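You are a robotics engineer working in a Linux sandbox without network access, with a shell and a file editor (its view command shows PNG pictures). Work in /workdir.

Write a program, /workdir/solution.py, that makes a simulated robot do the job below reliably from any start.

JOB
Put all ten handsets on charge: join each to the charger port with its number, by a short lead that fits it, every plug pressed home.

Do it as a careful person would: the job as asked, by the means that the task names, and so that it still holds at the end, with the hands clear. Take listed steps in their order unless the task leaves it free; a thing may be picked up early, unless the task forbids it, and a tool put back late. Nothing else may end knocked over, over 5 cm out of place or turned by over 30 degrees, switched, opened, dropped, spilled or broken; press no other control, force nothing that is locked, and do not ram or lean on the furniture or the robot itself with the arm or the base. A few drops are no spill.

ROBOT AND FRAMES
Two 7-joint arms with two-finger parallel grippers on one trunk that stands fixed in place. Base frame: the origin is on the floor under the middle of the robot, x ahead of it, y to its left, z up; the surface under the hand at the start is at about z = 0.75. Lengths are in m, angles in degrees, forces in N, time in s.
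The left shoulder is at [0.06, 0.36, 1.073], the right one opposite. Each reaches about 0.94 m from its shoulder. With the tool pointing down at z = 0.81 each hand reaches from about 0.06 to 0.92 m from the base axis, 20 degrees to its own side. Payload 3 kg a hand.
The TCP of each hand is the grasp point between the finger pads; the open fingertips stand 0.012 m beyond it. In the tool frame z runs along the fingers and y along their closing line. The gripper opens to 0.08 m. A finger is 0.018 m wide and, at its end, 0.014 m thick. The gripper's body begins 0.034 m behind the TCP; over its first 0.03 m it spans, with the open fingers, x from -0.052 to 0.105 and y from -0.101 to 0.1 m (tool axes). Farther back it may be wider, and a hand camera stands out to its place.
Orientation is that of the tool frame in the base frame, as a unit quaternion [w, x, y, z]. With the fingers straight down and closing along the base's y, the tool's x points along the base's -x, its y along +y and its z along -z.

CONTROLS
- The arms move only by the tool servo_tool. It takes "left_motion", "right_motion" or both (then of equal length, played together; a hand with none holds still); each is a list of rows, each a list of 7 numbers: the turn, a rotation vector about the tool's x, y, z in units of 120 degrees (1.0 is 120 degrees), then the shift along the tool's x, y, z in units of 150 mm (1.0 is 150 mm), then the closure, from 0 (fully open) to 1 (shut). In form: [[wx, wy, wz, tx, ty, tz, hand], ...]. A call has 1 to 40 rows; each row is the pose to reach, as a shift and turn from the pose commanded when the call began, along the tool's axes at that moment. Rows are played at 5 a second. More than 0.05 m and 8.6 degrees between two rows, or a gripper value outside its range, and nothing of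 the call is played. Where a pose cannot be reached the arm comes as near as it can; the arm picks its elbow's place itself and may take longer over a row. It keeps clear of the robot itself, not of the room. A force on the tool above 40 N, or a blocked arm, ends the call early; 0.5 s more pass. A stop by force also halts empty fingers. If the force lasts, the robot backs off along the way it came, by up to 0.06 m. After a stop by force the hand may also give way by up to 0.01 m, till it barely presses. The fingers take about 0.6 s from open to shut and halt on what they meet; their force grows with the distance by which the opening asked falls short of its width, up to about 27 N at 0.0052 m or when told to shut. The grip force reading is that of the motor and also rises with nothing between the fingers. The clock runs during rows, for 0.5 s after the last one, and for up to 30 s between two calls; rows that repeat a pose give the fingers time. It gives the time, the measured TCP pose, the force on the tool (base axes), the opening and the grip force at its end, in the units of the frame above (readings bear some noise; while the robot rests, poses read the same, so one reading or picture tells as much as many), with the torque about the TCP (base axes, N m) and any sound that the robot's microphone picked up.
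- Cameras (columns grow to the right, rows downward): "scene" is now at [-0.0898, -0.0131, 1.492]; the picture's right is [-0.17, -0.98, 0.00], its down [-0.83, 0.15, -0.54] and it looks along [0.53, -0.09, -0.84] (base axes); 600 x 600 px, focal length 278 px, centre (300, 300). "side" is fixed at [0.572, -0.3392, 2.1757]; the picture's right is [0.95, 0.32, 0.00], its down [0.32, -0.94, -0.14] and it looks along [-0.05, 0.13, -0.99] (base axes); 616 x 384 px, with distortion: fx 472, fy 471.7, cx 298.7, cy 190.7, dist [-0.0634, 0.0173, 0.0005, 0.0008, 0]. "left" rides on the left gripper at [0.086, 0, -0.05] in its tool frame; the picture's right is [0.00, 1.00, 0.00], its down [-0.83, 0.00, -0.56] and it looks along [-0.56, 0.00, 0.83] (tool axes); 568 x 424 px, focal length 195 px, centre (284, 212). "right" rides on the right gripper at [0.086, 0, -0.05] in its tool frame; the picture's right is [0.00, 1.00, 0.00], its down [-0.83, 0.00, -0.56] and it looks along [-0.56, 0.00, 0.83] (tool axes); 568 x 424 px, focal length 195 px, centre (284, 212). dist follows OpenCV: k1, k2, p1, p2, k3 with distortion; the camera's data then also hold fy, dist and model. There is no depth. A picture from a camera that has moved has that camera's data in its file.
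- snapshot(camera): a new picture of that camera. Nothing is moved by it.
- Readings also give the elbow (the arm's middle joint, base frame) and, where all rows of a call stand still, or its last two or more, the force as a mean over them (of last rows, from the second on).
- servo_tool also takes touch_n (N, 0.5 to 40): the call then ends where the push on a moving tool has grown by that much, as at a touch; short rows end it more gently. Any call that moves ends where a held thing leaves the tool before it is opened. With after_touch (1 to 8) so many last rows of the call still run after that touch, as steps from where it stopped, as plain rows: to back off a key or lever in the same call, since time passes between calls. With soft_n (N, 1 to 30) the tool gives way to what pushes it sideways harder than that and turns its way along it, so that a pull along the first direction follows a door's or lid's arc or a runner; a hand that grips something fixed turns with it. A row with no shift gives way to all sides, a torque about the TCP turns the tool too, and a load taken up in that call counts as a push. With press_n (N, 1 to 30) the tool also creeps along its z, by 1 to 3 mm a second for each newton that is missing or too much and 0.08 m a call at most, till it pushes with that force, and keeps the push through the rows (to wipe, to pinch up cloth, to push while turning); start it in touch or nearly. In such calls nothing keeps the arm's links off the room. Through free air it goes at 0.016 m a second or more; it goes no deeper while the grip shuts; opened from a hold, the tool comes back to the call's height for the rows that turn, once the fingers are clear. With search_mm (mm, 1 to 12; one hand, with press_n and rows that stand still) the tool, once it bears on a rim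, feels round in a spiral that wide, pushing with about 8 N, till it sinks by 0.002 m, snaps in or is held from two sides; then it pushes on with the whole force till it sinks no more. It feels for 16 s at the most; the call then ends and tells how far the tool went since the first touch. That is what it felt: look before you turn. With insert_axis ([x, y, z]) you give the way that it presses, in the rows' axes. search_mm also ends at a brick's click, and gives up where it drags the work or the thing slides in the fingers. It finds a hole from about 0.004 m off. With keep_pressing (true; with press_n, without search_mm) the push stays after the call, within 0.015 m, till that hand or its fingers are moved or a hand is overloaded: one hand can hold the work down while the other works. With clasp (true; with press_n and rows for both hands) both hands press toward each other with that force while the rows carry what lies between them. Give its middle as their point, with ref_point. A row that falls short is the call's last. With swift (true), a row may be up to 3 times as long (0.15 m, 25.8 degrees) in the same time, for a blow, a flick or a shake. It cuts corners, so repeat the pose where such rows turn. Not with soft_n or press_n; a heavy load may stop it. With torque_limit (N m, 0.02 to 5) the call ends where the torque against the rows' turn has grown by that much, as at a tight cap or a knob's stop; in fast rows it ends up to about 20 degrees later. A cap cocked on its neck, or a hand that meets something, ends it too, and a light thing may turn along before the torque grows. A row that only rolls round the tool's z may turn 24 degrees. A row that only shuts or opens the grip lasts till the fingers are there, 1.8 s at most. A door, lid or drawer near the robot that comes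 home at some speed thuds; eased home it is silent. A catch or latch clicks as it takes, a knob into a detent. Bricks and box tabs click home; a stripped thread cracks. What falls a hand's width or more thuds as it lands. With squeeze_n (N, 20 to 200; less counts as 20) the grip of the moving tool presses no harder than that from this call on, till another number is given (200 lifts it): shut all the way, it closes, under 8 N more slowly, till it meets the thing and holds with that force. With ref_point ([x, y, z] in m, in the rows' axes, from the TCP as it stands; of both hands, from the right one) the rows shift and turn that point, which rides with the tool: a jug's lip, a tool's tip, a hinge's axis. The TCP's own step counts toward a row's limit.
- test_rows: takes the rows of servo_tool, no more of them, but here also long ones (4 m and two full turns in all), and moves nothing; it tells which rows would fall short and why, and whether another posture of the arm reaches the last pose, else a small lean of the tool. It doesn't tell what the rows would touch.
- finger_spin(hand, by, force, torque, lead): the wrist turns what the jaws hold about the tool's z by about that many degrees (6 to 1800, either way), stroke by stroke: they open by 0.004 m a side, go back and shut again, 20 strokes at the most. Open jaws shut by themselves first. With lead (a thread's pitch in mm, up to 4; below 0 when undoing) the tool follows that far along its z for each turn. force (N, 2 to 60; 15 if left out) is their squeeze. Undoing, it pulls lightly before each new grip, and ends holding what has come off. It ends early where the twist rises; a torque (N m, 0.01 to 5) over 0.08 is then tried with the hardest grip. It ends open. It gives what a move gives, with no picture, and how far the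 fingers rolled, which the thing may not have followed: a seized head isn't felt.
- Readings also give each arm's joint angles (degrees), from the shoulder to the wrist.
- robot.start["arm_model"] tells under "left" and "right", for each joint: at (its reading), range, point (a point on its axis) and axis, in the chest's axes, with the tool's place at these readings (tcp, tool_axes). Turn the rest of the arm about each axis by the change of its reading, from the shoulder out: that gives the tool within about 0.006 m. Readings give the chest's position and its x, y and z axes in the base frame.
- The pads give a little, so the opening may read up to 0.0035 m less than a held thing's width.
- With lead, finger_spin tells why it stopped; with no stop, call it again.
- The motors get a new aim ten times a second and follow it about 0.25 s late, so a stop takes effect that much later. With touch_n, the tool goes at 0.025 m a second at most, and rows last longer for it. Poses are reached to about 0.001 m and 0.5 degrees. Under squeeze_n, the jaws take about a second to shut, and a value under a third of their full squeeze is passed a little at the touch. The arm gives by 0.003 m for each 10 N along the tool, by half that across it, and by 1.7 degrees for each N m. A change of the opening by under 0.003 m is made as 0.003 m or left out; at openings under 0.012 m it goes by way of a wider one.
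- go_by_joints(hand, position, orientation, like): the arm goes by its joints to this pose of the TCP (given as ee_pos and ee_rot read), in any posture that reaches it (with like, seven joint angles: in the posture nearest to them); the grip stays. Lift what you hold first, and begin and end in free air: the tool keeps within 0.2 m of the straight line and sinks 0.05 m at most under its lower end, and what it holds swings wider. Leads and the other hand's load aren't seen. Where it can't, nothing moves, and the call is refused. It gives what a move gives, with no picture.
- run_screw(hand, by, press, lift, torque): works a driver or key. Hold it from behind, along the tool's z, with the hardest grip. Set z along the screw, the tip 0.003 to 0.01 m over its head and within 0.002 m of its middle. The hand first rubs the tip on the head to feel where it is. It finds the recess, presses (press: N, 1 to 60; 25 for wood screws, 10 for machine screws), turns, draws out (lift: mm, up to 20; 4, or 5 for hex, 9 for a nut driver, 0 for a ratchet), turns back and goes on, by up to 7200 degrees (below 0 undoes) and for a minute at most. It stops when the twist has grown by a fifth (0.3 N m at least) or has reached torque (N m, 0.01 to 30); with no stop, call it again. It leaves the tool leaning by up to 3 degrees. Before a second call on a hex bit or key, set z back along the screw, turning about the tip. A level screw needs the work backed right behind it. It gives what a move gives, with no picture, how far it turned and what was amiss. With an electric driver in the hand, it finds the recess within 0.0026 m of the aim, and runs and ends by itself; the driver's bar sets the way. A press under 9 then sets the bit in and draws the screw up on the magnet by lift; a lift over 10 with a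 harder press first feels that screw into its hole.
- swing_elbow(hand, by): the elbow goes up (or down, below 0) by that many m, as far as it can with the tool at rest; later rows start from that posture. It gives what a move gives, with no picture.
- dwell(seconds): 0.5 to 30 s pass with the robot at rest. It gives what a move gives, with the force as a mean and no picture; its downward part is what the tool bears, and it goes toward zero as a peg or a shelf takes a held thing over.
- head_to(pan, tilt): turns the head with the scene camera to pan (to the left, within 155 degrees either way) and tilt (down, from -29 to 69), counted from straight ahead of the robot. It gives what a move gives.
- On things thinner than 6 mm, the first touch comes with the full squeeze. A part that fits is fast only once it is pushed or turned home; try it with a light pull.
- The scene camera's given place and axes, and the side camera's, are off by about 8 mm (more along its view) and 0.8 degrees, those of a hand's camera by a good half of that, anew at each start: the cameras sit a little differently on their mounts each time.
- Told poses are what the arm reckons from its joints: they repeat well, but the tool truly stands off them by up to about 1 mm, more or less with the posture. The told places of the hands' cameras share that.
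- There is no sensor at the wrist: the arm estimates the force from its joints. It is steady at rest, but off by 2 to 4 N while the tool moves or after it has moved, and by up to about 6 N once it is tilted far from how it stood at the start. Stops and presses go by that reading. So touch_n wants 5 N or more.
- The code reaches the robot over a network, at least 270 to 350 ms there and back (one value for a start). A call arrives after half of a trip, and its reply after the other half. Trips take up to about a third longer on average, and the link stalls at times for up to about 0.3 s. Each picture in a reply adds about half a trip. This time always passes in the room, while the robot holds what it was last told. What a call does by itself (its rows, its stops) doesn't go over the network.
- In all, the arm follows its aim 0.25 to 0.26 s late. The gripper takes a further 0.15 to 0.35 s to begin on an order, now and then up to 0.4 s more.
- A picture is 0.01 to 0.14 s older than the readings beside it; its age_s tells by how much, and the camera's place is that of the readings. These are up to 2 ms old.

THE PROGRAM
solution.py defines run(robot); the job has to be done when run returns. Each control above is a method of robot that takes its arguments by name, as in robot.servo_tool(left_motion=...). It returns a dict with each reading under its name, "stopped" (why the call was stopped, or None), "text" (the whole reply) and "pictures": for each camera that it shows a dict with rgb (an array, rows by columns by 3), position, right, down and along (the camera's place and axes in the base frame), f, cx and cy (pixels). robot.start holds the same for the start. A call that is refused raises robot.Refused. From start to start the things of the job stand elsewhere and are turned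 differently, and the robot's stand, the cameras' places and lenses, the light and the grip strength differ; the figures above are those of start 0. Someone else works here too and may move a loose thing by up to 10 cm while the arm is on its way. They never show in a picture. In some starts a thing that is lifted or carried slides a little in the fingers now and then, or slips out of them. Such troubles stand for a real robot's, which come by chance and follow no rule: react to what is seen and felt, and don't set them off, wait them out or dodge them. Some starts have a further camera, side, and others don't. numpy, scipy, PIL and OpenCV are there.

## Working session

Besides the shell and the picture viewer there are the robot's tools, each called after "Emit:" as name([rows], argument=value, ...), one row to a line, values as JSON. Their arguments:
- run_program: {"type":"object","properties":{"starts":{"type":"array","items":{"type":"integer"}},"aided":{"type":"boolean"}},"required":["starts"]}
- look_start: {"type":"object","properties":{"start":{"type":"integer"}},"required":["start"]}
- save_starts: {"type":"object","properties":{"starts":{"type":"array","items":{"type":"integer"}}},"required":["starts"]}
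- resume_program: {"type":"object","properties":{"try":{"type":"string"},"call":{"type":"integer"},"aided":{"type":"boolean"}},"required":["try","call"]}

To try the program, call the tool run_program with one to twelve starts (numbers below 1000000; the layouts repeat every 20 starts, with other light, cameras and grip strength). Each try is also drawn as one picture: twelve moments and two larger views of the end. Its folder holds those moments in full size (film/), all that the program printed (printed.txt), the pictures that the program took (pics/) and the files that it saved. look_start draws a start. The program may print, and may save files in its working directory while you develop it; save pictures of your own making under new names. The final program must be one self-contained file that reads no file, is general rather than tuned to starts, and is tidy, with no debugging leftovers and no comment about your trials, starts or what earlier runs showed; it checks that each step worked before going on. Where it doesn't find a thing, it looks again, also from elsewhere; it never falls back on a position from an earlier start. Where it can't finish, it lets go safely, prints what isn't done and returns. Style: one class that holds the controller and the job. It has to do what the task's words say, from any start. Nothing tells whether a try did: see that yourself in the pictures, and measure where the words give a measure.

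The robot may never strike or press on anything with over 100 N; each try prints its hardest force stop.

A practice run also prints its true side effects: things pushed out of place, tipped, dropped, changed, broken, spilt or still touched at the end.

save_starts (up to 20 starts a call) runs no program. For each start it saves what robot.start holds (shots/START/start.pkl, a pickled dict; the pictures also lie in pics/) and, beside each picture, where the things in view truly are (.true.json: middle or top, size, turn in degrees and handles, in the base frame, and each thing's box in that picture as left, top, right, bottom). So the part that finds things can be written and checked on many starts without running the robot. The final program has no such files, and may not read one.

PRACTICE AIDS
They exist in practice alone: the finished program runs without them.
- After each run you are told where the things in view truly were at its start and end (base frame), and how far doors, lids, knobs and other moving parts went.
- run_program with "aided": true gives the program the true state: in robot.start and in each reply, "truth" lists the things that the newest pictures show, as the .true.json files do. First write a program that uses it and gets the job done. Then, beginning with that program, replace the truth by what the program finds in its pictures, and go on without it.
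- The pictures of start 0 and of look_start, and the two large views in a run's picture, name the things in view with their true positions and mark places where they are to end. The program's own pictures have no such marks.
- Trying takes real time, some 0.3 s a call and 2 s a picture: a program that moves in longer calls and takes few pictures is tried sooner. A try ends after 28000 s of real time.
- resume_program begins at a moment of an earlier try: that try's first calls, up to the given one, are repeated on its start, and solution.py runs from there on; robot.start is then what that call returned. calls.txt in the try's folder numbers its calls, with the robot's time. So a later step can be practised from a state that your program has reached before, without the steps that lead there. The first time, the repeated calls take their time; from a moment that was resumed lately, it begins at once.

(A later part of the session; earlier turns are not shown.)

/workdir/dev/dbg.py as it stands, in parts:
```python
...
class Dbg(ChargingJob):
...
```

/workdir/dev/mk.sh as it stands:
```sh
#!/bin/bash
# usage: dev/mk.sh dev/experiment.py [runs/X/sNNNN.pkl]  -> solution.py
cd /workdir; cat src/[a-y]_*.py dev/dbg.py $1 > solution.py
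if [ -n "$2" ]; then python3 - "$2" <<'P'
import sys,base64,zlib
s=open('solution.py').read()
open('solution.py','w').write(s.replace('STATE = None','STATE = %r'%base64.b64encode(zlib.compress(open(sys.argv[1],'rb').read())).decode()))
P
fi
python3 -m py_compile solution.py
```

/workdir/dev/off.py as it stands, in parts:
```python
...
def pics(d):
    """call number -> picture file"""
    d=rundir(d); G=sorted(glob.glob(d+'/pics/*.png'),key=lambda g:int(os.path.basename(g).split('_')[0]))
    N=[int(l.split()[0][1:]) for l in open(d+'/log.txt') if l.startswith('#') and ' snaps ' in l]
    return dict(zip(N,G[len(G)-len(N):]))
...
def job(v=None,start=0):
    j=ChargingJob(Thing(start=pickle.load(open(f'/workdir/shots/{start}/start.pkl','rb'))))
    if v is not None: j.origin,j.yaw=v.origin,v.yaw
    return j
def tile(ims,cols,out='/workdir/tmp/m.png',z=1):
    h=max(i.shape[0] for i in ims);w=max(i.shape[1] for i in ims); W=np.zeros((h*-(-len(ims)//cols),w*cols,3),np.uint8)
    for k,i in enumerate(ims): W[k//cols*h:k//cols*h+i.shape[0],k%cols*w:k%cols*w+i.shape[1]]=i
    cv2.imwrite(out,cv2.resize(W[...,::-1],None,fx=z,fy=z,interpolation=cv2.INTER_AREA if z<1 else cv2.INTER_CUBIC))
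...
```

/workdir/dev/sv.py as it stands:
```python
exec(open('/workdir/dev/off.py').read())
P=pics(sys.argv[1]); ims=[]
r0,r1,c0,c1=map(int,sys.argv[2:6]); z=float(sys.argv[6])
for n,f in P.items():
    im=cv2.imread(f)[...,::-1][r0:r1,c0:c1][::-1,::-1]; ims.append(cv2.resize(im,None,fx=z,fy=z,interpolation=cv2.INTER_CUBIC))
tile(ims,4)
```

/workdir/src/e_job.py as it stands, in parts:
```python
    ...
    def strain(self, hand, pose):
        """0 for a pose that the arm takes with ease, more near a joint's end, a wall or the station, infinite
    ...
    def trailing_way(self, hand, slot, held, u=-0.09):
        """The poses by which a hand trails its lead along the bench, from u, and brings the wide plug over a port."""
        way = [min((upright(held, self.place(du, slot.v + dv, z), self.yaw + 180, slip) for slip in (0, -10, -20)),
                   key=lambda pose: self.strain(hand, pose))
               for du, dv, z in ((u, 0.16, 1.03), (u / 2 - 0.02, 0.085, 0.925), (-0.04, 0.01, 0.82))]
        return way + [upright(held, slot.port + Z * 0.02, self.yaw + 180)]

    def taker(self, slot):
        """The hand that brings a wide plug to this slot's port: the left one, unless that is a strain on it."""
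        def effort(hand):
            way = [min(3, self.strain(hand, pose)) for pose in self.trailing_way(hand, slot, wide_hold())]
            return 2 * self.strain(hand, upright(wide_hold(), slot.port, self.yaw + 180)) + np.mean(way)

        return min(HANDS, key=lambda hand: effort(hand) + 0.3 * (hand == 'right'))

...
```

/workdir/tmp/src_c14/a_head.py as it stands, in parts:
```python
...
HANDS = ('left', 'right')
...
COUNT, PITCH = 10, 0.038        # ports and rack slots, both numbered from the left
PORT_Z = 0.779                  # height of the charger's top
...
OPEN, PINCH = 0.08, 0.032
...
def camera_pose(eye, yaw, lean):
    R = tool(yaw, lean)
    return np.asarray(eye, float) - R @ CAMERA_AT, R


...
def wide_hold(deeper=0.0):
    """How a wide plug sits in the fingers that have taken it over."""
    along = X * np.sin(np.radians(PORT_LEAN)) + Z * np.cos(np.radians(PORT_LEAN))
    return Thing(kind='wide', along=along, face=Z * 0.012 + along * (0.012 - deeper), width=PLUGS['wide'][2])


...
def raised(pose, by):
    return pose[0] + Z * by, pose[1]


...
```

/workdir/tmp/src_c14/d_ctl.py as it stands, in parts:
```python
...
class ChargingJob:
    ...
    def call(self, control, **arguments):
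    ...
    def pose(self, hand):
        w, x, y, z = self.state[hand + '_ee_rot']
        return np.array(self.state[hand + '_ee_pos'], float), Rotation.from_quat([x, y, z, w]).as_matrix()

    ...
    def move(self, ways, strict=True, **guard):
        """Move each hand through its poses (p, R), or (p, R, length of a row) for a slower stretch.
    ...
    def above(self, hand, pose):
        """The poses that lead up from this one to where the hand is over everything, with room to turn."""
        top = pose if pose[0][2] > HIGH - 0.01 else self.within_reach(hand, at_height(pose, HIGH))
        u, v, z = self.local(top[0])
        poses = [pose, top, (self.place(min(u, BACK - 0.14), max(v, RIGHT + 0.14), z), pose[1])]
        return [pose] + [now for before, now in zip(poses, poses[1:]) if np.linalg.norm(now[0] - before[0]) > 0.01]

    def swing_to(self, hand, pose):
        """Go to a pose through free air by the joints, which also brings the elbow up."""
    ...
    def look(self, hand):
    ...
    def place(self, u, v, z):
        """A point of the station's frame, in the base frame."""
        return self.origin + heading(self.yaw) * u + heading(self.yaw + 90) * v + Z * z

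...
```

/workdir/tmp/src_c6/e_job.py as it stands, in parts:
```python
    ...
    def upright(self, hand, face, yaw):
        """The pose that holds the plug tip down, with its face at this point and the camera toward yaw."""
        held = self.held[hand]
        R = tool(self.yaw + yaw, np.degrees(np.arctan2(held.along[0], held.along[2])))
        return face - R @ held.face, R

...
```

Emit:
resume_program(try="038_start76", call=396)

```text
start 76: the program ran to its end; ended at 904 s after 25 calls; force stops 0; side effects: cs lead8 is still touched; cs lead9 is still touched; picture: runs/045_start76/film.png
truly, at the start (base frame, m): short white lead middle [0.637, 0.202, 0.752]; wide white plug middle [0.621, 0.114, 0.754], turned -87.0 degrees; narrow white plug middle [0.663, 0.117, 0.753], turned 96.0 degrees; short black lead middle [0.373, -0.458, 0.753]; wide black plug middle [0.313, -0.392, 0.754], turned 119.0 degrees; round-pin black plug middle [0.349, -0.372, 0.754], turned -61.0 degrees; short white lead middle [0.453, 0.218, 0.752]; wide white plug middle [0.454, 0.129, 0.754], turned -75.0 degrees; narrow white plug middle [0.495, 0.14, 0.753], turned 107.0 degrees; short white lead middle [0.344, 0.207, 0.752]; wide white plug middle [0.296, 0.134, 0.754], turned -111.0 degrees; narrow white plug middle [0.33, 0.118, 0.753], turned 71.0 degrees; short black lead middle [0.631, -0.586, 0.752]; wide black plug middle [0.61, -0.498, 0.754], turned 90.0 degrees; round-pin black plug middle [0.652, -0.498, 0.754], turned -105.0 degrees; short white lead middle [0.596, -0.436, 0.752]
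truly, at the end (base frame, m): short white lead middle [0.637, 0.202, 0.752]; wide white plug middle [0.621, 0.114, 0.754], turned -87.0 degrees; narrow white plug middle [0.663, 0.117, 0.753], turned 96.0 degrees; short black lead middle [0.45, -0.3, 0.885]; wide black plug middle [0.432, -0.286, 0.789], turned -90.0 degrees; round-pin black plug middle [0.508, -0.286, 0.883], turned -90.0 degrees; short white lead middle [0.453, 0.218, 0.752]; wide white plug middle [0.454, 0.129, 0.754], turned -75.0 degrees; narrow white plug middle [0.495, 0.14, 0.753], turned 107.0 degrees; short white lead middle [0.344, 0.205, 0.752]; wide white plug middle [0.296, 0.132, 0.754], turned -113.0 degrees; narrow white plug middle [0.33, 0.117, 0.753], turned 73.0 degrees; short black lead middle [0.631, -0.586, 0.752]; wide black plug middle [0.61, -0.498, 0.754], turned 90.0 degrees; round-pin black plug middle [0.652, -0.498, 0.754], turned -105.0 degrees; short white lead middle [0.596, -0.436, 0.752]
8 [ 0.4  0.6 -1.4] {}
16 [ 0.2  0.7 -1.7] {}
24 [ 0.9  0.  -1.9] {}
32 [ 1.4  0.1 -2.5] {}
40 [ 1.6 -0.1 -3. ] {}
48 [ 1.9  0.1 -3. ] {}
56 [ 2.6 -0.7 -4.1] {}
64 [ 3.6  0.4 -5. ] {}
```

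```bash
cd /workdir; python3 dev/sv.py 45 100 300 190 390 2
```

```text
(no output)
```

View /workdir/tmp/m.png

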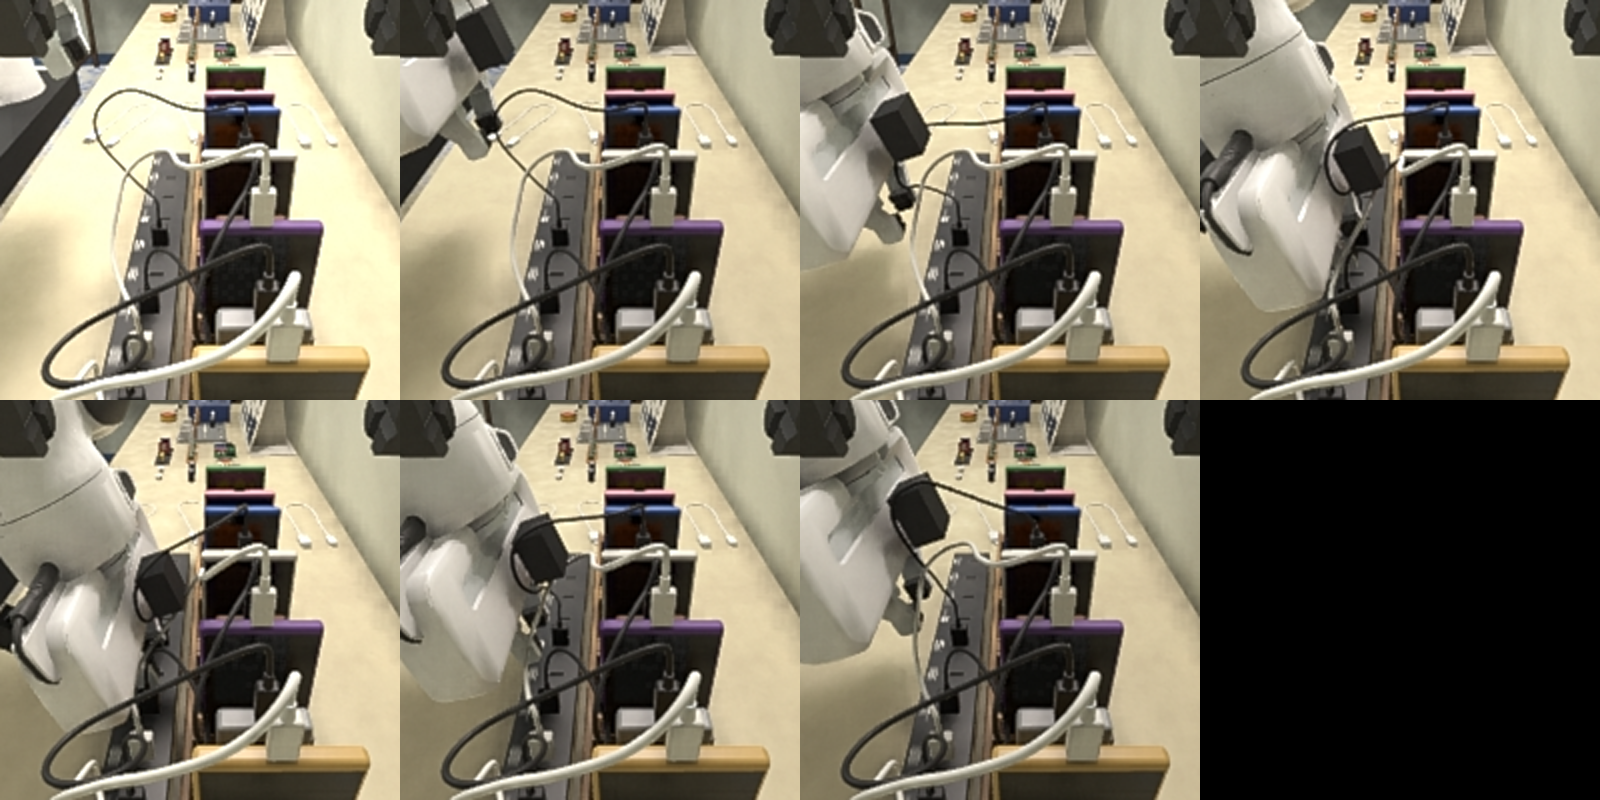

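```bash
cd /workdir; cat > dev/k11.py <<'P'

STATE = None
def run(robot):
    j = Dbg(robot)
    import base64, zlib
    vars(j).update(pickle.loads(zlib.decompress(base64.b64decode(STATE))))
    j.held = {h: None for h in HANDS}
    j.opening['left'] = 0.026; j.opening['right'] = OPEN
    try:
        for n in (6, 7):
            slot = j.slots[n - 1]
            B2 = camera_pose(j.place(0.05, slot.v - 0.24, 1.04), -90, 22)
            j.move({'right': j.above('right', j.pose('right'))[1:]}, strict=False); j.swing_to('right', raised(B2, 0.06)); j.move({'right': [B2]}, strict=False)
            start, a, b, over = j.trailing_way('left', slot, wide_hold())
            j.swing_to('left', start)
            j.move({'left': [(*pose, 0.025) for pose in (a, b)] + [(*over, 0.015), (*raised(over, -0.02), 0.005)]})
            j.call('dwell', seconds=3); j.look('right')
            p, R = j.pose('left'); F0 = np.array(j.state['left_force'])
            for k, s in enumerate([(-0.008, 0, 0.026), (-0.01, 0.03, 0.026), (-0.01, 0.06, 0.026), (-0.015, 0.09, 0.026), (-0.02, 0.12, 0.028), (-0.03, 0.12, 0.055), (-0.04, 0.12, 0.085), (-0.05, 0.12, 0.12)]):
                try: j.move({'left': [(p + j.place(*s) - j.origin, R, 0.004)]}, strict=False, touch_n=5)
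                except Setback as e: print(e); j.look('right'); break
                print(s, np.round(np.array(j.state['left_force']) - F0, 1), dict(j.heard))
                if k in (2, 4, 7): j.look('right')
    except Exception:
        traceback.print_exc(limit=-2)
P
dev/mk.sh dev/k11.py runs/038_start76/s0397.pkl
```

```text
(no output)
```

Emit:
resume_program(try="038_start76", call=396)

```text
start 76: the program ran to its end; ended at 934 s after 31 calls; force stops 0; side effects: none; picture: runs/046_start76/film.png
truly, at the start (base frame, m): short white lead middle [0.637, 0.202, 0.752]; wide white plug middle [0.621, 0.114, 0.754], turned -87.0 degrees; narrow white plug middle [0.663, 0.117, 0.753], turned 96.0 degrees; short black lead middle [0.373, -0.458, 0.753]; wide black plug middle [0.313, -0.392, 0.754], turned 119.0 degrees; round-pin black plug middle [0.349, -0.372, 0.754], turned -61.0 degrees; short white lead middle [0.453, 0.218, 0.752]; wide white plug middle [0.454, 0.129, 0.754], turned -75.0 degrees; narrow white plug middle [0.495, 0.14, 0.753], turned 107.0 degrees; short white lead middle [0.344, 0.207, 0.752]; wide white plug middle [0.296, 0.134, 0.754], turned -111.0 degrees; narrow white plug middle [0.33, 0.118, 0.753], turned 71.0 degrees; short black lead middle [0.631, -0.586, 0.752]; wide black plug middle [0.61, -0.498, 0.754], turned 90.0 degrees; round-pin black plug middle [0.652, -0.498, 0.754], turned -105.0 degrees; short white lead middle [0.596, -0.436, 0.752]
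truly, at the end (base frame, m): short white lead middle [0.637, 0.202, 0.752]; wide white plug middle [0.621, 0.114, 0.754], turned -87.0 degrees; narrow white plug middle [0.663, 0.117, 0.753], turned 96.0 degrees; short black lead middle [0.45, -0.299, 0.885]; wide black plug middle [0.432, -0.286, 0.789], turned -90.0 degrees; round-pin black plug middle [0.508, -0.286, 0.883], turned -90.0 degrees; short white lead middle [0.453, 0.218, 0.752]; wide white plug middle [0.454, 0.129, 0.754], turned -75.0 degrees; narrow white plug middle [0.495, 0.14, 0.753], turned 107.0 degrees; short white lead middle [0.344, 0.205, 0.752]; wide white plug middle [0.296, 0.132, 0.754], turned -113.0 degrees; narrow white plug middle [0.33, 0.117, 0.753], turned 73.0 degrees; short black lead middle [0.631, -0.586, 0.752]; wide black plug middle [0.61, -0.498, 0.754], turned 90.0 degrees; round-pin black plug middle [0.652, -0.498, 0.754], turned -105.0 degrees; short white lead middle [0.596, -0.436, 0.752]
(-0.008, 0, 0.026) [ 0.7  0.6 -0.9] {}
(-0.01, 0.03, 0.026) [-0.7 -0.3  0.2] {}
(-0.01, 0.06, 0.026) [-0.5  0.1  0.3] {}
stopped in row 8 (left hand): the force on the tool changed by as much as was asked; the commanded pose now lies on the row's line, as far along as the tool got
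(-0.008, 0, 0.026) [ 0.2 -0.1 -2.4] {'pop': 1}
(-0.01, 0.03, 0.026) [-0.6 -0.8 -1.9] {'pop': 1}
(-0.01, 0.06, 0.026) [-0.1  0.4 -2.7] {'pop': 1}
(-0.015, 0.09, 0.026) [ 0.3 -0.2 -1.6] {'pop': 1}
(-0.02, 0.12, 0.028) [ 0.6 -0.9 -1.8] {'pop': 1}
(-0.03, 0.12, 0.055) [ 0.4  1.1 -3.4] {'pop': 1}
(-0.04, 0.12, 0.085) [ 0.3  0.9 -2.1] {'pop': 1}
(-0.05, 0.12, 0.12) [ 0.8  0.4 -2.5] {'pop': 1}
```

```bash
cd /workdir; python3 dev/sv.py 46 100 300 190 390 2
```

```text
(no output)
```

View /workdir/tmp/m.png

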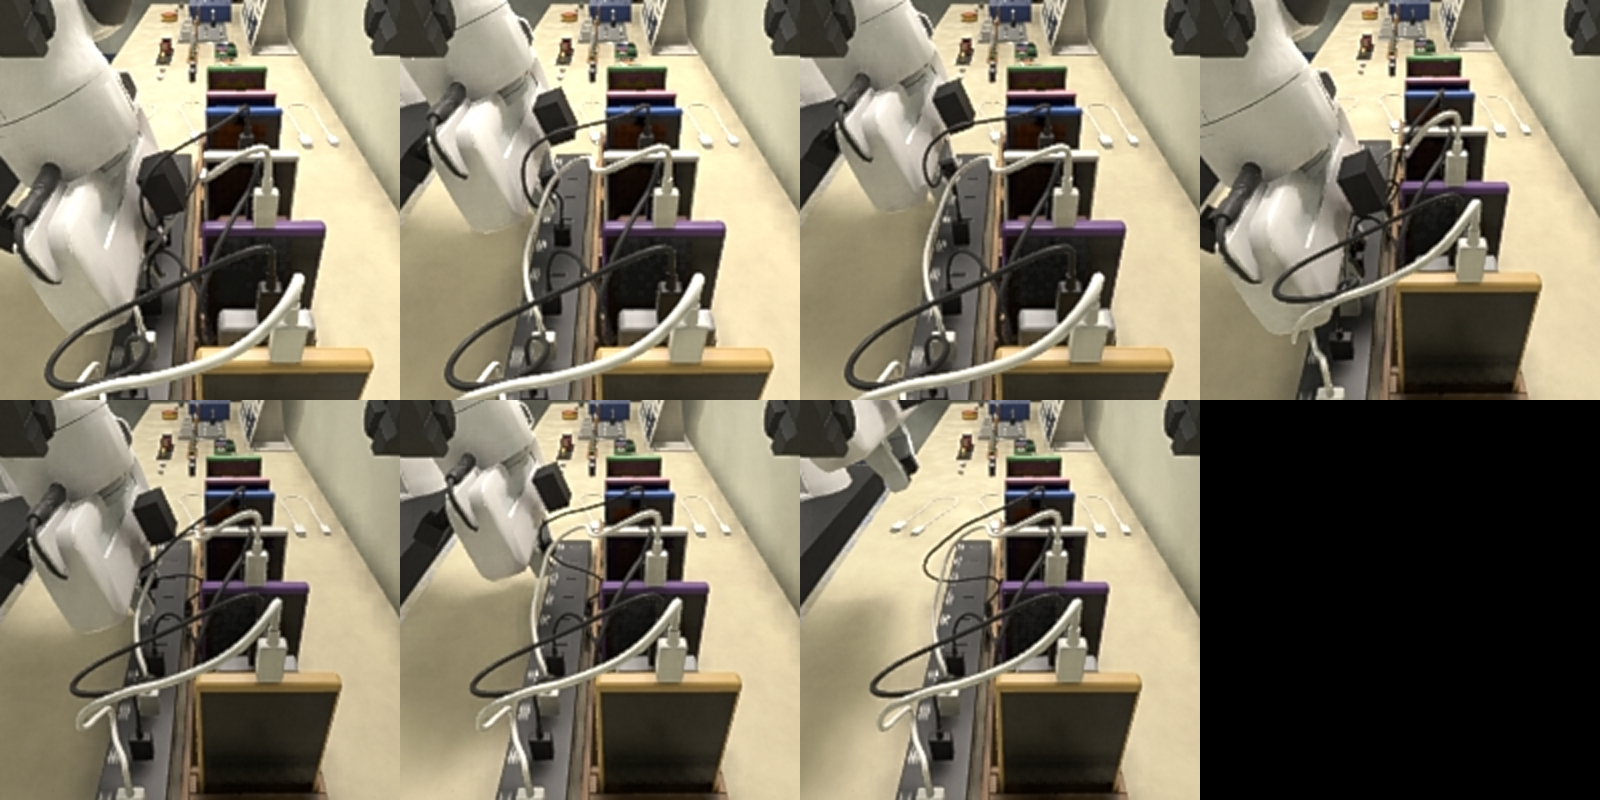

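```bash
cd /workdir; sed -n 5,22p runs/046_start76/log.txt | cut -c1-200; python3 - <<'P'
exec(open('/workdir/dev/off.py').read())
P=pics(46); ims=[]
for n,f in list(P.items())[:4]:
    im=cv2.imread(f)[...,::-1][150:270,240:360][::-1,::-1]; ims.append(cv2.resize(im,None,fx=3.4,fy=3.4,interpolation=cv2.INTER_CUBIC))
tile(ims,4)
P
```

```text
#5 t=882.2 r=9 servo left_=21 | p=[0.4263, -0.1718, 0.8023] w=0.0258 F=[-0.7, -1.3, 1.4] q=[47, 38, 10, 109, -48, 30, 96] 
#6 t=886.0 r=13 dwell secon=3 
#7 t=886.0 r=14 snaps camer=right 
#8 t=888.8 r=18 servo touch=5 left_=7 | p=[0.4191, -0.1723, 0.8278] w=0.0258 F=[0.1, -0.8, 0.5] q=[46, 34, 11, 111, -46, 32, 94] 
#9 t=891.2 r=21 servo touch=5 left_=8 | p=[0.4158, -0.1422, 0.8287] w=0.0258 F=[-1.3, -1.7, 1.6] q=[46, 31, 10, 117, -48, 29, 96] 
#10 t=893.6 r=25 servo touch=5 left_=8 | p=[0.4169, -0.1119, 0.8289] w=0.0258 F=[-1.1, -1.3, 1.7] q=[44, 28, 9, 122, -50, 26, 96] 
#11 t=893.6 r=25 snaps camer=right 
#12 t=896.6 r=28 servo touch=5 left_=8 | p=[0.4131, -0.0884, 0.8281] w=0.0259 F=[-0.2, -2.7, -0.2] q=[44, 25, 8, 126, -51, 24, 97] STOP  8 (left hand): the force on the tool changed by as much as was 
#13 t=896.6 r=29 snaps camer=right 
#14 t=898.1 r=31 servo right=1 | p=[0.481, -0.3129, 1.0605] w=0.0798 F=[3.8, -1.1, 2.0] q=[4, -20, -5, 143, 24, 60, -103] 
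#15 t=899.3 r=32 go_by hand=right | p=[0.4815, -0.3515, 1.086] w=0.0798 F=[4.3, -0.1, 1.7] q=[-2, -21, -6, 140, 22, 66, -106] 
#16 t=900.6 r=33 servo right=2 | p=[0.4821, -0.352, 1.0263] w=0.0798 F=[4.0, 2.1, -1.2] q=[0, -17, -6, 144, 24, 57, -110] 
#17 t=902.7 r=36 go_by hand=left | p=[0.3371, -0.0497, 1.053] w=0.0258 F=[-0.7, -0.7, -0.5] q=[43, -13, 16, 138, -19, 45, 72]  heard: pop
#18 t=907.8 r=42 servo left_=21 | p=[0.4287, -0.2094, 0.8029] w=0.0258 F=[-0.8, -0.5, 2.4] q=[49, 42, 11, 101, -46, 34, 95] 
#19 t=911.6 r=49 dwell secon=3 
#20 t=911.6 r=51 snaps camer=right 
#21 t=914.3 r=55 servo touch=5 left_=7 | p=[0.4213, -0.2091, 0.8282] w=0.0258 F=[-0.7, -0.7, 0.0] q=[48, 39, 12, 103, -45, 36, 94] 
#22 t=916.8 r=60 servo touch=5 left_=8 | p=[0.4191, -0.1795, 0.8291] w=0.0258 F=[-1.5, -1.4, 0.5] q=[47, 35, 11, 110, -46, 33, 95] 
```

View /workdir/tmp/m.png

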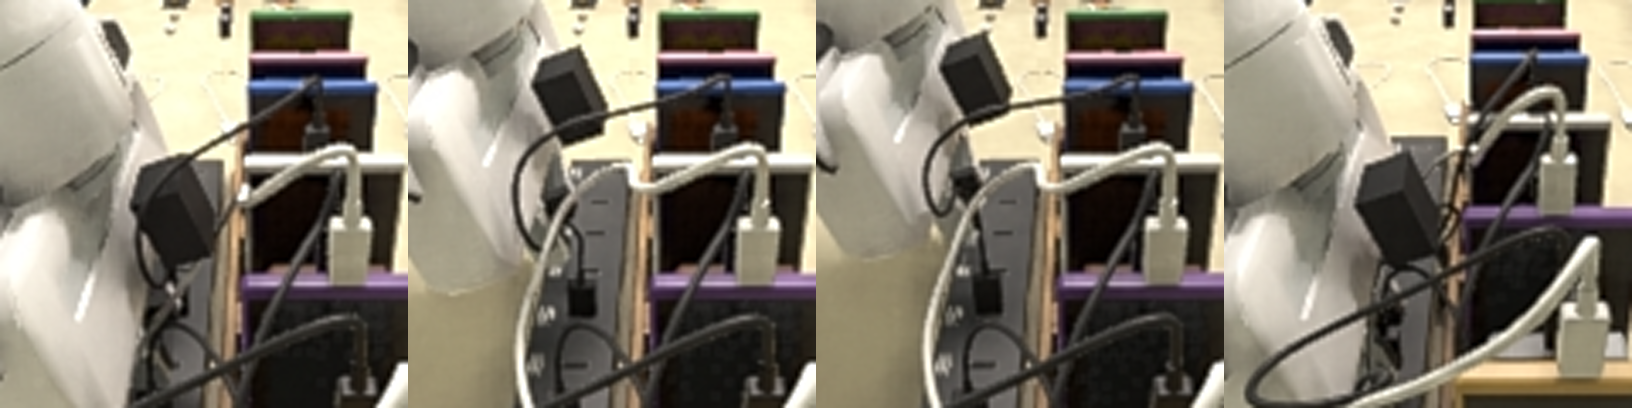

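```bash
cd /workdir; python3 - <<'P'
s=open('dev/k11.py').read()
a=s.index('for k, s in enumerate(['); b=s.index(']):',a)
s=s[:a]+'for k, s in enumerate([(-0.025, 0, 0.004), (-0.05, 0, 0.004), (-0.065, 0, 0.004), (-0.08, 0, 0.004), (-0.095, 0, 0.004), (-0.11, 0, 0.004), (-0.11, 0, 0.05), (-0.11, 0, 0.12)'+s[b:]
s=s.replace('for n in (6, 7)','for n in (6,)').replace("if k in (2, 4, 7): j.look","if k: j.look")
open('dev/k11.py','w').write(s)
P
dev/mk.sh dev/k11.py runs/038_start76/s0397.pkl
```

```text
(no output)
```

Emit:
resume_program(try="038_start76", call=396)

```text
start 76: the program ran to its end; ended at 909 s after 22 calls; force stops 0; side effects: none; picture: runs/047_start76/film.png
truly, at the start (base frame, m): short white lead middle [0.637, 0.202, 0.752]; wide white plug middle [0.621, 0.114, 0.754], turned -87.0 degrees; narrow white plug middle [0.663, 0.117, 0.753], turned 96.0 degrees; short black lead middle [0.373, -0.458, 0.753]; wide black plug middle [0.313, -0.392, 0.754], turned 119.0 degrees; round-pin black plug middle [0.349, -0.372, 0.754], turned -61.0 degrees; short white lead middle [0.453, 0.218, 0.752]; wide white plug middle [0.454, 0.129, 0.754], turned -75.0 degrees; narrow white plug middle [0.495, 0.14, 0.753], turned 107.0 degrees; short white lead middle [0.344, 0.207, 0.752]; wide white plug middle [0.296, 0.134, 0.754], turned -111.0 degrees; narrow white plug middle [0.33, 0.118, 0.753], turned 71.0 degrees; short black lead middle [0.631, -0.586, 0.752]; wide black plug middle [0.61, -0.498, 0.754], turned 90.0 degrees; round-pin black plug middle [0.652, -0.498, 0.754], turned -105.0 degrees; short white lead middle [0.596, -0.436, 0.752]
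truly, at the end (base frame, m): short white lead middle [0.637, 0.202, 0.752]; wide white plug middle [0.621, 0.114, 0.754], turned -87.0 degrees; narrow white plug middle [0.663, 0.117, 0.753], turned 96.0 degrees; short black lead middle [0.45, -0.3, 0.885]; wide black plug middle [0.432, -0.286, 0.789], turned -90.0 degrees; round-pin black plug middle [0.508, -0.286, 0.883], turned -90.0 degrees; short white lead middle [0.453, 0.218, 0.752]; wide white plug middle [0.454, 0.129, 0.754], turned -75.0 degrees; narrow white plug middle [0.495, 0.14, 0.753], turned 107.0 degrees; short white lead middle [0.344, 0.205, 0.752]; wide white plug middle [0.296, 0.132, 0.754], turned -113.0 degrees; narrow white plug middle [0.33, 0.117, 0.753], turned 73.0 degrees; short black lead middle [0.631, -0.586, 0.752]; wide black plug middle [0.61, -0.498, 0.754], turned 90.0 degrees; round-pin black plug middle [0.652, -0.498, 0.754], turned -105.0 degrees; short white lead middle [0.596, -0.436, 0.752]
(-0.025, 0, 0.004) [ 1.2  0.2 -0.2] {}
(-0.05, 0, 0.004) [-0.1  0.1 -0.2] {}
(-0.065, 0, 0.004) [0.9 0.8 0.3] {}
(-0.08, 0, 0.004) [1.  1.5 0. ] {}
(-0.095, 0, 0.004) [ 1.2  0.8 -0.5] {}
(-0.11, 0, 0.004) [ 1.2  1.1 -1.1] {}
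(-0.11, 0, 0.05) [ 0.1  0.5 -2.3] {}
(-0.11, 0, 0.12) [-0.3  0.7 -1. ] {}
```

```bash
cd /workdir; python3 dev/sv.py 47 120 290 220 400 2.2
```

```text
(no output)
```

View /workdir/tmp/m.png

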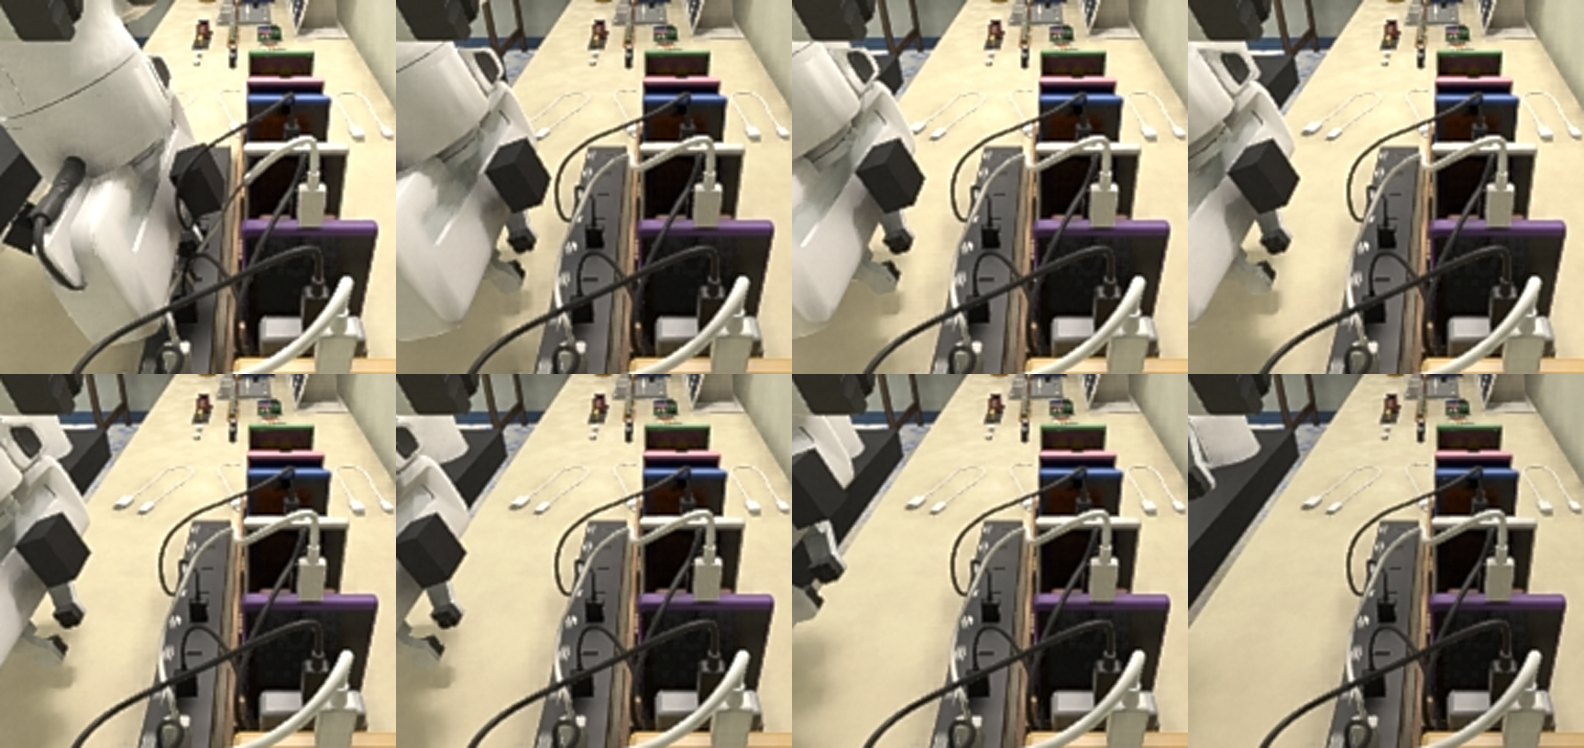

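```bash
cd /workdir; cp tmp/src_c14/e_job.py src/e_job.py; cat > tmp/t1.py <<'P'
exec(open('/workdir/dev/off.py').read())
seen=set()
for d in sorted(glob.glob('/workdir/runs/0[23][0-9]_*')):
    s=int(d.split('start')[1])%20
    fs=sorted(glob.glob(d+'/v*.pkl'))
    if len(fs)<20: continue
    v=Thing(**pickle.load(open(fs[-1],'rb'))); key=tuple(np.round(v.origin[:2],2))
    if key in seen: continue
    seen.add(key)
    j=job(v,s); out=[]
    for n in range(1,11):
        sv=(5.5-n)*PITCH; slot=Thing(v=sv,port=j.place(0,sv,PORT_Z)); h=j.taker(slot)
        p,R=upright(wide_hold(),slot.port,j.yaw+180)
        out.append('%d%s:'%(n,h[0])+','.join('%.1f'%j.strain(h,(p+np.array(o),R)) for o in ((0,0,0),(-0.055,0,0.005),(-0.055,0,0.1),(-0.055,0,0.26))).replace('0.0','0'))
    print(s,np.round(v.origin[:2],3),*out)
P
python3 tmp/t1.py
```

```text
1 [ 0.432 -0.153] 1l:0,0.4,0,0 2l:0,0,0,0 3l:0,0,0,0 4l:0,0,0,0 5l:0,0,0,0 6l:0,0,0,0 7l:0,0,0,0 8l:0,0,0,0 9l:0,0,0,0 10l:0,0,0,0
13 [ 0.531 -0.204] 1l:0,0,0,0 2l:0,0,0,0 3l:0,0,0,0 4l:0,0,0,0 5l:0,0,0,0 6l:0,0,0,0 7l:0,0,0,0 8l:0,0,0,0 9r:0,0.5,0.9,0.1 10r:0,0.5,0.9,0.1
2 [ 0.481 -0.103] 1l:0,0,0,0 2l:0,0,0,0 3l:0,0,0,0 4l:0,0,0,0 5l:0,0,0,0 6l:0,0,0,0 7l:0,0,0,0 8l:0,0,0,0 9l:0,0,0,0 10l:0,0,0,0
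11 [ 0.432 -0.204] 1l:0,0,0,0 2l:0,0,0,0 3l:0,0,0,0 4l:0,0,0,0 5l:0,0,0,0 6l:0,0,0,0 7l:0,0,0,0 8l:0,0,0,0 9l:0,0,0,0 10l:0,0,0,0
12 [ 0.531 -0.154] 1l:0,0,0,0 2l:0,0,0,0 3l:0,0,0,0 4l:0,0,0,0 5l:0,0,0,0 6l:0,0,0,0 7l:0,0,0,0 8l:0,0,0,0 9l:0,0,0,0 10l:0,0,0,0
19 [ 0.432 -0.103] 1l:0,inf,0,0 2l:0,0.6,0,0 3l:0,0.1,0,0 4l:0,0,0,0 5l:0,0,0,0 6l:0,0,0,0 7l:0,0,0,0 8l:0,0,0,0 9l:0,0,0,0 10l:0,0,0,0
```

```bash
cd /workdir; grep -h -E "^>>> (pick|fetch)" runs/038_*/log.txt | grep -v "0.900\]" | grep -o " c[0-9]*>" | tr -d ' c>' | sort -n | uniq -c | awk '{printf "%s:%s ",$2,$1}'; echo; sed -n '/^def course/,/^def find_pads/p' src/b_vision.py | head -70; grep -n -A14 "^#53[0] " runs/038_start41/log.txt | cut -c1-170
```

```text
3:1 4:1 7:1 8:2 12:3 13:1 14:1 15:1 16:1 17:5 18:2 19:2 21:3 22:4 23:5 24:2 25:3 26:1 27:1 28:2 32:1 34:1 37:1 38:1 39:1 44:2 50:1 51:2 53:2 55:2 56:62 
def course(plug):
    """Points on the bench along a plug and its cable."""
    points = np.vstack([plug.face[:2], plug.middle[:2], plug.cable[:, :2]])
    return np.c_[points, np.full(len(points), TABLE)]


def covered(plug):
    """The points at which a cable of the other colour passes over a plug's lead."""
    points, own = course(plug)[1:], COLOURS.index(plug.colour)
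    points = np.vstack([points[:-1] + np.diff(points, axis=0) * share for share in np.arange(0, 1, 0.2)] + [points])
    marks = at(plug.plan, plug.plan.marks, points)
    return points[marks[:, 1 - own] - marks[:, own] > 0.5]


def contact(plug, other):
    """Over what length two plugs' cables run together: much for the ends of one lead, a little where leads cross."""
    return CABLE_STEP * (distances(course(plug), course(other)) < 0.005).sum()


def one_lead(plug, other):
    """Whether these are two ends of one lead, or two sightings of one end."""
    same = np.linalg.norm(plug.middle - other.middle) < 0.01
    return plug.colour == other.colour and (same or contact(plug, other) > 0.05)


def distances(points, others):
    """How far each point lies from the nearest of the others, seen from above."""
    return np.linalg.norm(points[:, None, :2] - others[:, :2], axis=2).min(1, initial=1.0)


def clutter(plan, grip):
    """How much lies under the open fingers at a grip, or between them beside what they are to take."""
    p, R = grip.pose
    across = np.arange(0.0005, grip.opening / 2 + 0.018, 0.001)
    offsets = grid(np.arange(-0.011, 0.0115, 0.001), np.r_[-across[::-1], across], [0.008])
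    own = (abs(offsets[:, 1]) < grip.opening / 2 + 0.001) & (abs(offsets @ R.T @ grip.across) < grip.half + 0.005)
    marks = (at(plan, plan.thick if grip.lift else plan.anything, p + offsets @ R.T) * ~own).reshape(23, -1)
    return 14 * max(0, cv2.blur(marks, (4, 4)).max() - 0.4) + np.clip(marks - 0.3, 0, 1).sum() / 31


def table_likeness(plan):
    """1 where the plan is about as light and as yellow as the table, 0 where it is far darker or greyer."""
    log = np.log(cv2.GaussianBlur(plan.rgb.astype(np.float32), (0, 0), 1.0) + 8)
    light, yellow = log.mean(2), log[..., :2].mean(2) - log[..., 2]
    ahead = plan.seen & (np.abs(plan.points[..., :2] - [0.48, -0.1]) < [0.2, 0.35]).all(2)
    table = ahead & (light > np.median(light[ahead]))
    return np.minimum(np.clip((light - np.median(light[table]) + 0.8) / 0.35, 0, 1),
                      np.clip((yellow - np.median(yellow[table]) + 0.18) / 0.1, 0, 1))


def find_charger(view):
    """Rough (x, y, heading in degrees) of the middle of the row of ports: a dark bar on the light table."""
    plan = plan_view(view, (0.1, -0.7), (0.9, 0.5), (TABLE + PORT_Z) / 2, 0.002)
    light = table_likeness(plan)
    end = PITCH * (COUNT - 1) / 2 + 0.025
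    along, deep = np.linspace(-end + 0.01, end - 0.01, 16), [-0.02, -0.008, 0.004]
    pairs = [(grid([-0.045, -0.034], along), grid([-0.022, 0.008], along))]
    pairs += [(grid(deep, [s * (end + 0.006), s * (end + 0.03)]), grid(deep, [s * (end - 0.006), s * (end - 0.03)]))
              for s in (-1, 1)]

    def rate(poses):
        steps = np.array([at(plan, light, placed(poses, outer)).mean(1) - at(plan, light, placed(poses, inner)).mean(1)
                          for outer, inner in pairs])
        return steps.min(0) + 0.5 * steps.mean(0)

    poses = grid(np.arange(0.3, 0.7, 0.006), np.arange(-0.35, 0.15, 0.008), np.arange(-12, 13, 3))
    poses = poses[rate(poses).argmax()] + grid(*[np.arange(-4, 5)] * 3) * [0.0015, 0.002, 0.5]
    scores = rate(poses)
    return poses[scores.argmax()] if scores.max() > 0.7 else None

774:#530 t=1141.1 r=929 servo right=3 | p=[0.3955, -0.053, 0.9441] w=0.0323 F=[0.8, -1.3, 1.4] q=[28, 3, 10, 133, 13, 60, 30] 
775-#531 t=1141.1 r=929 snaps camer=right 
776-<<<< scan [<w wide 0.79 (0.3853,0.1675) 244 c3>] [None None]
777-<<< choose_plug <w wide 0.79 (0.3853,0.1675) 244 c3> [None None]
778->>> pick [right <w wide 0.79 (0.3853,0.1675) 244 c3> 1.090]
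779->>>> look_closely [right <w wide 0.79 (0.3853,0.1675) 244 c3> <>]
780-#532 t=1145.2 r=931 servo right=11 | p=[0.384, 0.1661, 1.0595] w=0.0323 F=[0.2, -1.6, -1.1] q=[39, 14, 21, 104, -6, 64, 9] 
781-#533 t=1147.0 r=932 servo right=5 | p=[0.3836, 0.1663, 0.839] w=0.0323 F=[1.1, -0.6, 0.8] q=[44, 32, 14, 112, -12, 38, 14] 
782-#534 t=1147.0 r=933 snaps camer=right 
783-<<<< look_closely <w wide 0.85 (0.3872,0.1679) 244 c10> [None None]
784-#535 t=1150.1 r=935 servo right=4 | p=[0.3865, 0.1659, 0.7822] w=0.0283 F=[2.0, -1.1, -0.1] q=[46, 39, 12, 110, -14, 33, 15] 
785-#536 t=1152.3 r=935 servo touch=14 right=7 | p=[0.3859, 0.1665, 0.7636] w=0.0283 F=[1.6, 0.1, 0.4] q=[46, 41, 12, 109, -15, 31, 15] 
786-#537 t=1153.8 r=936 servo right=1 | p=[0.3858, 0.1665, 0.7633] w=0.0150 F=[1.4, -0.6, 0.3] q=[46, 41, 12, 109, -15, 31, 15] 
787-<<< pick True [None <held wide face [-0.002   0.      0.0093] w 0.0150>]
788-<< take_lead False [None <held wide face [-0.002   0.      0.0093] w 0.0150>]
```

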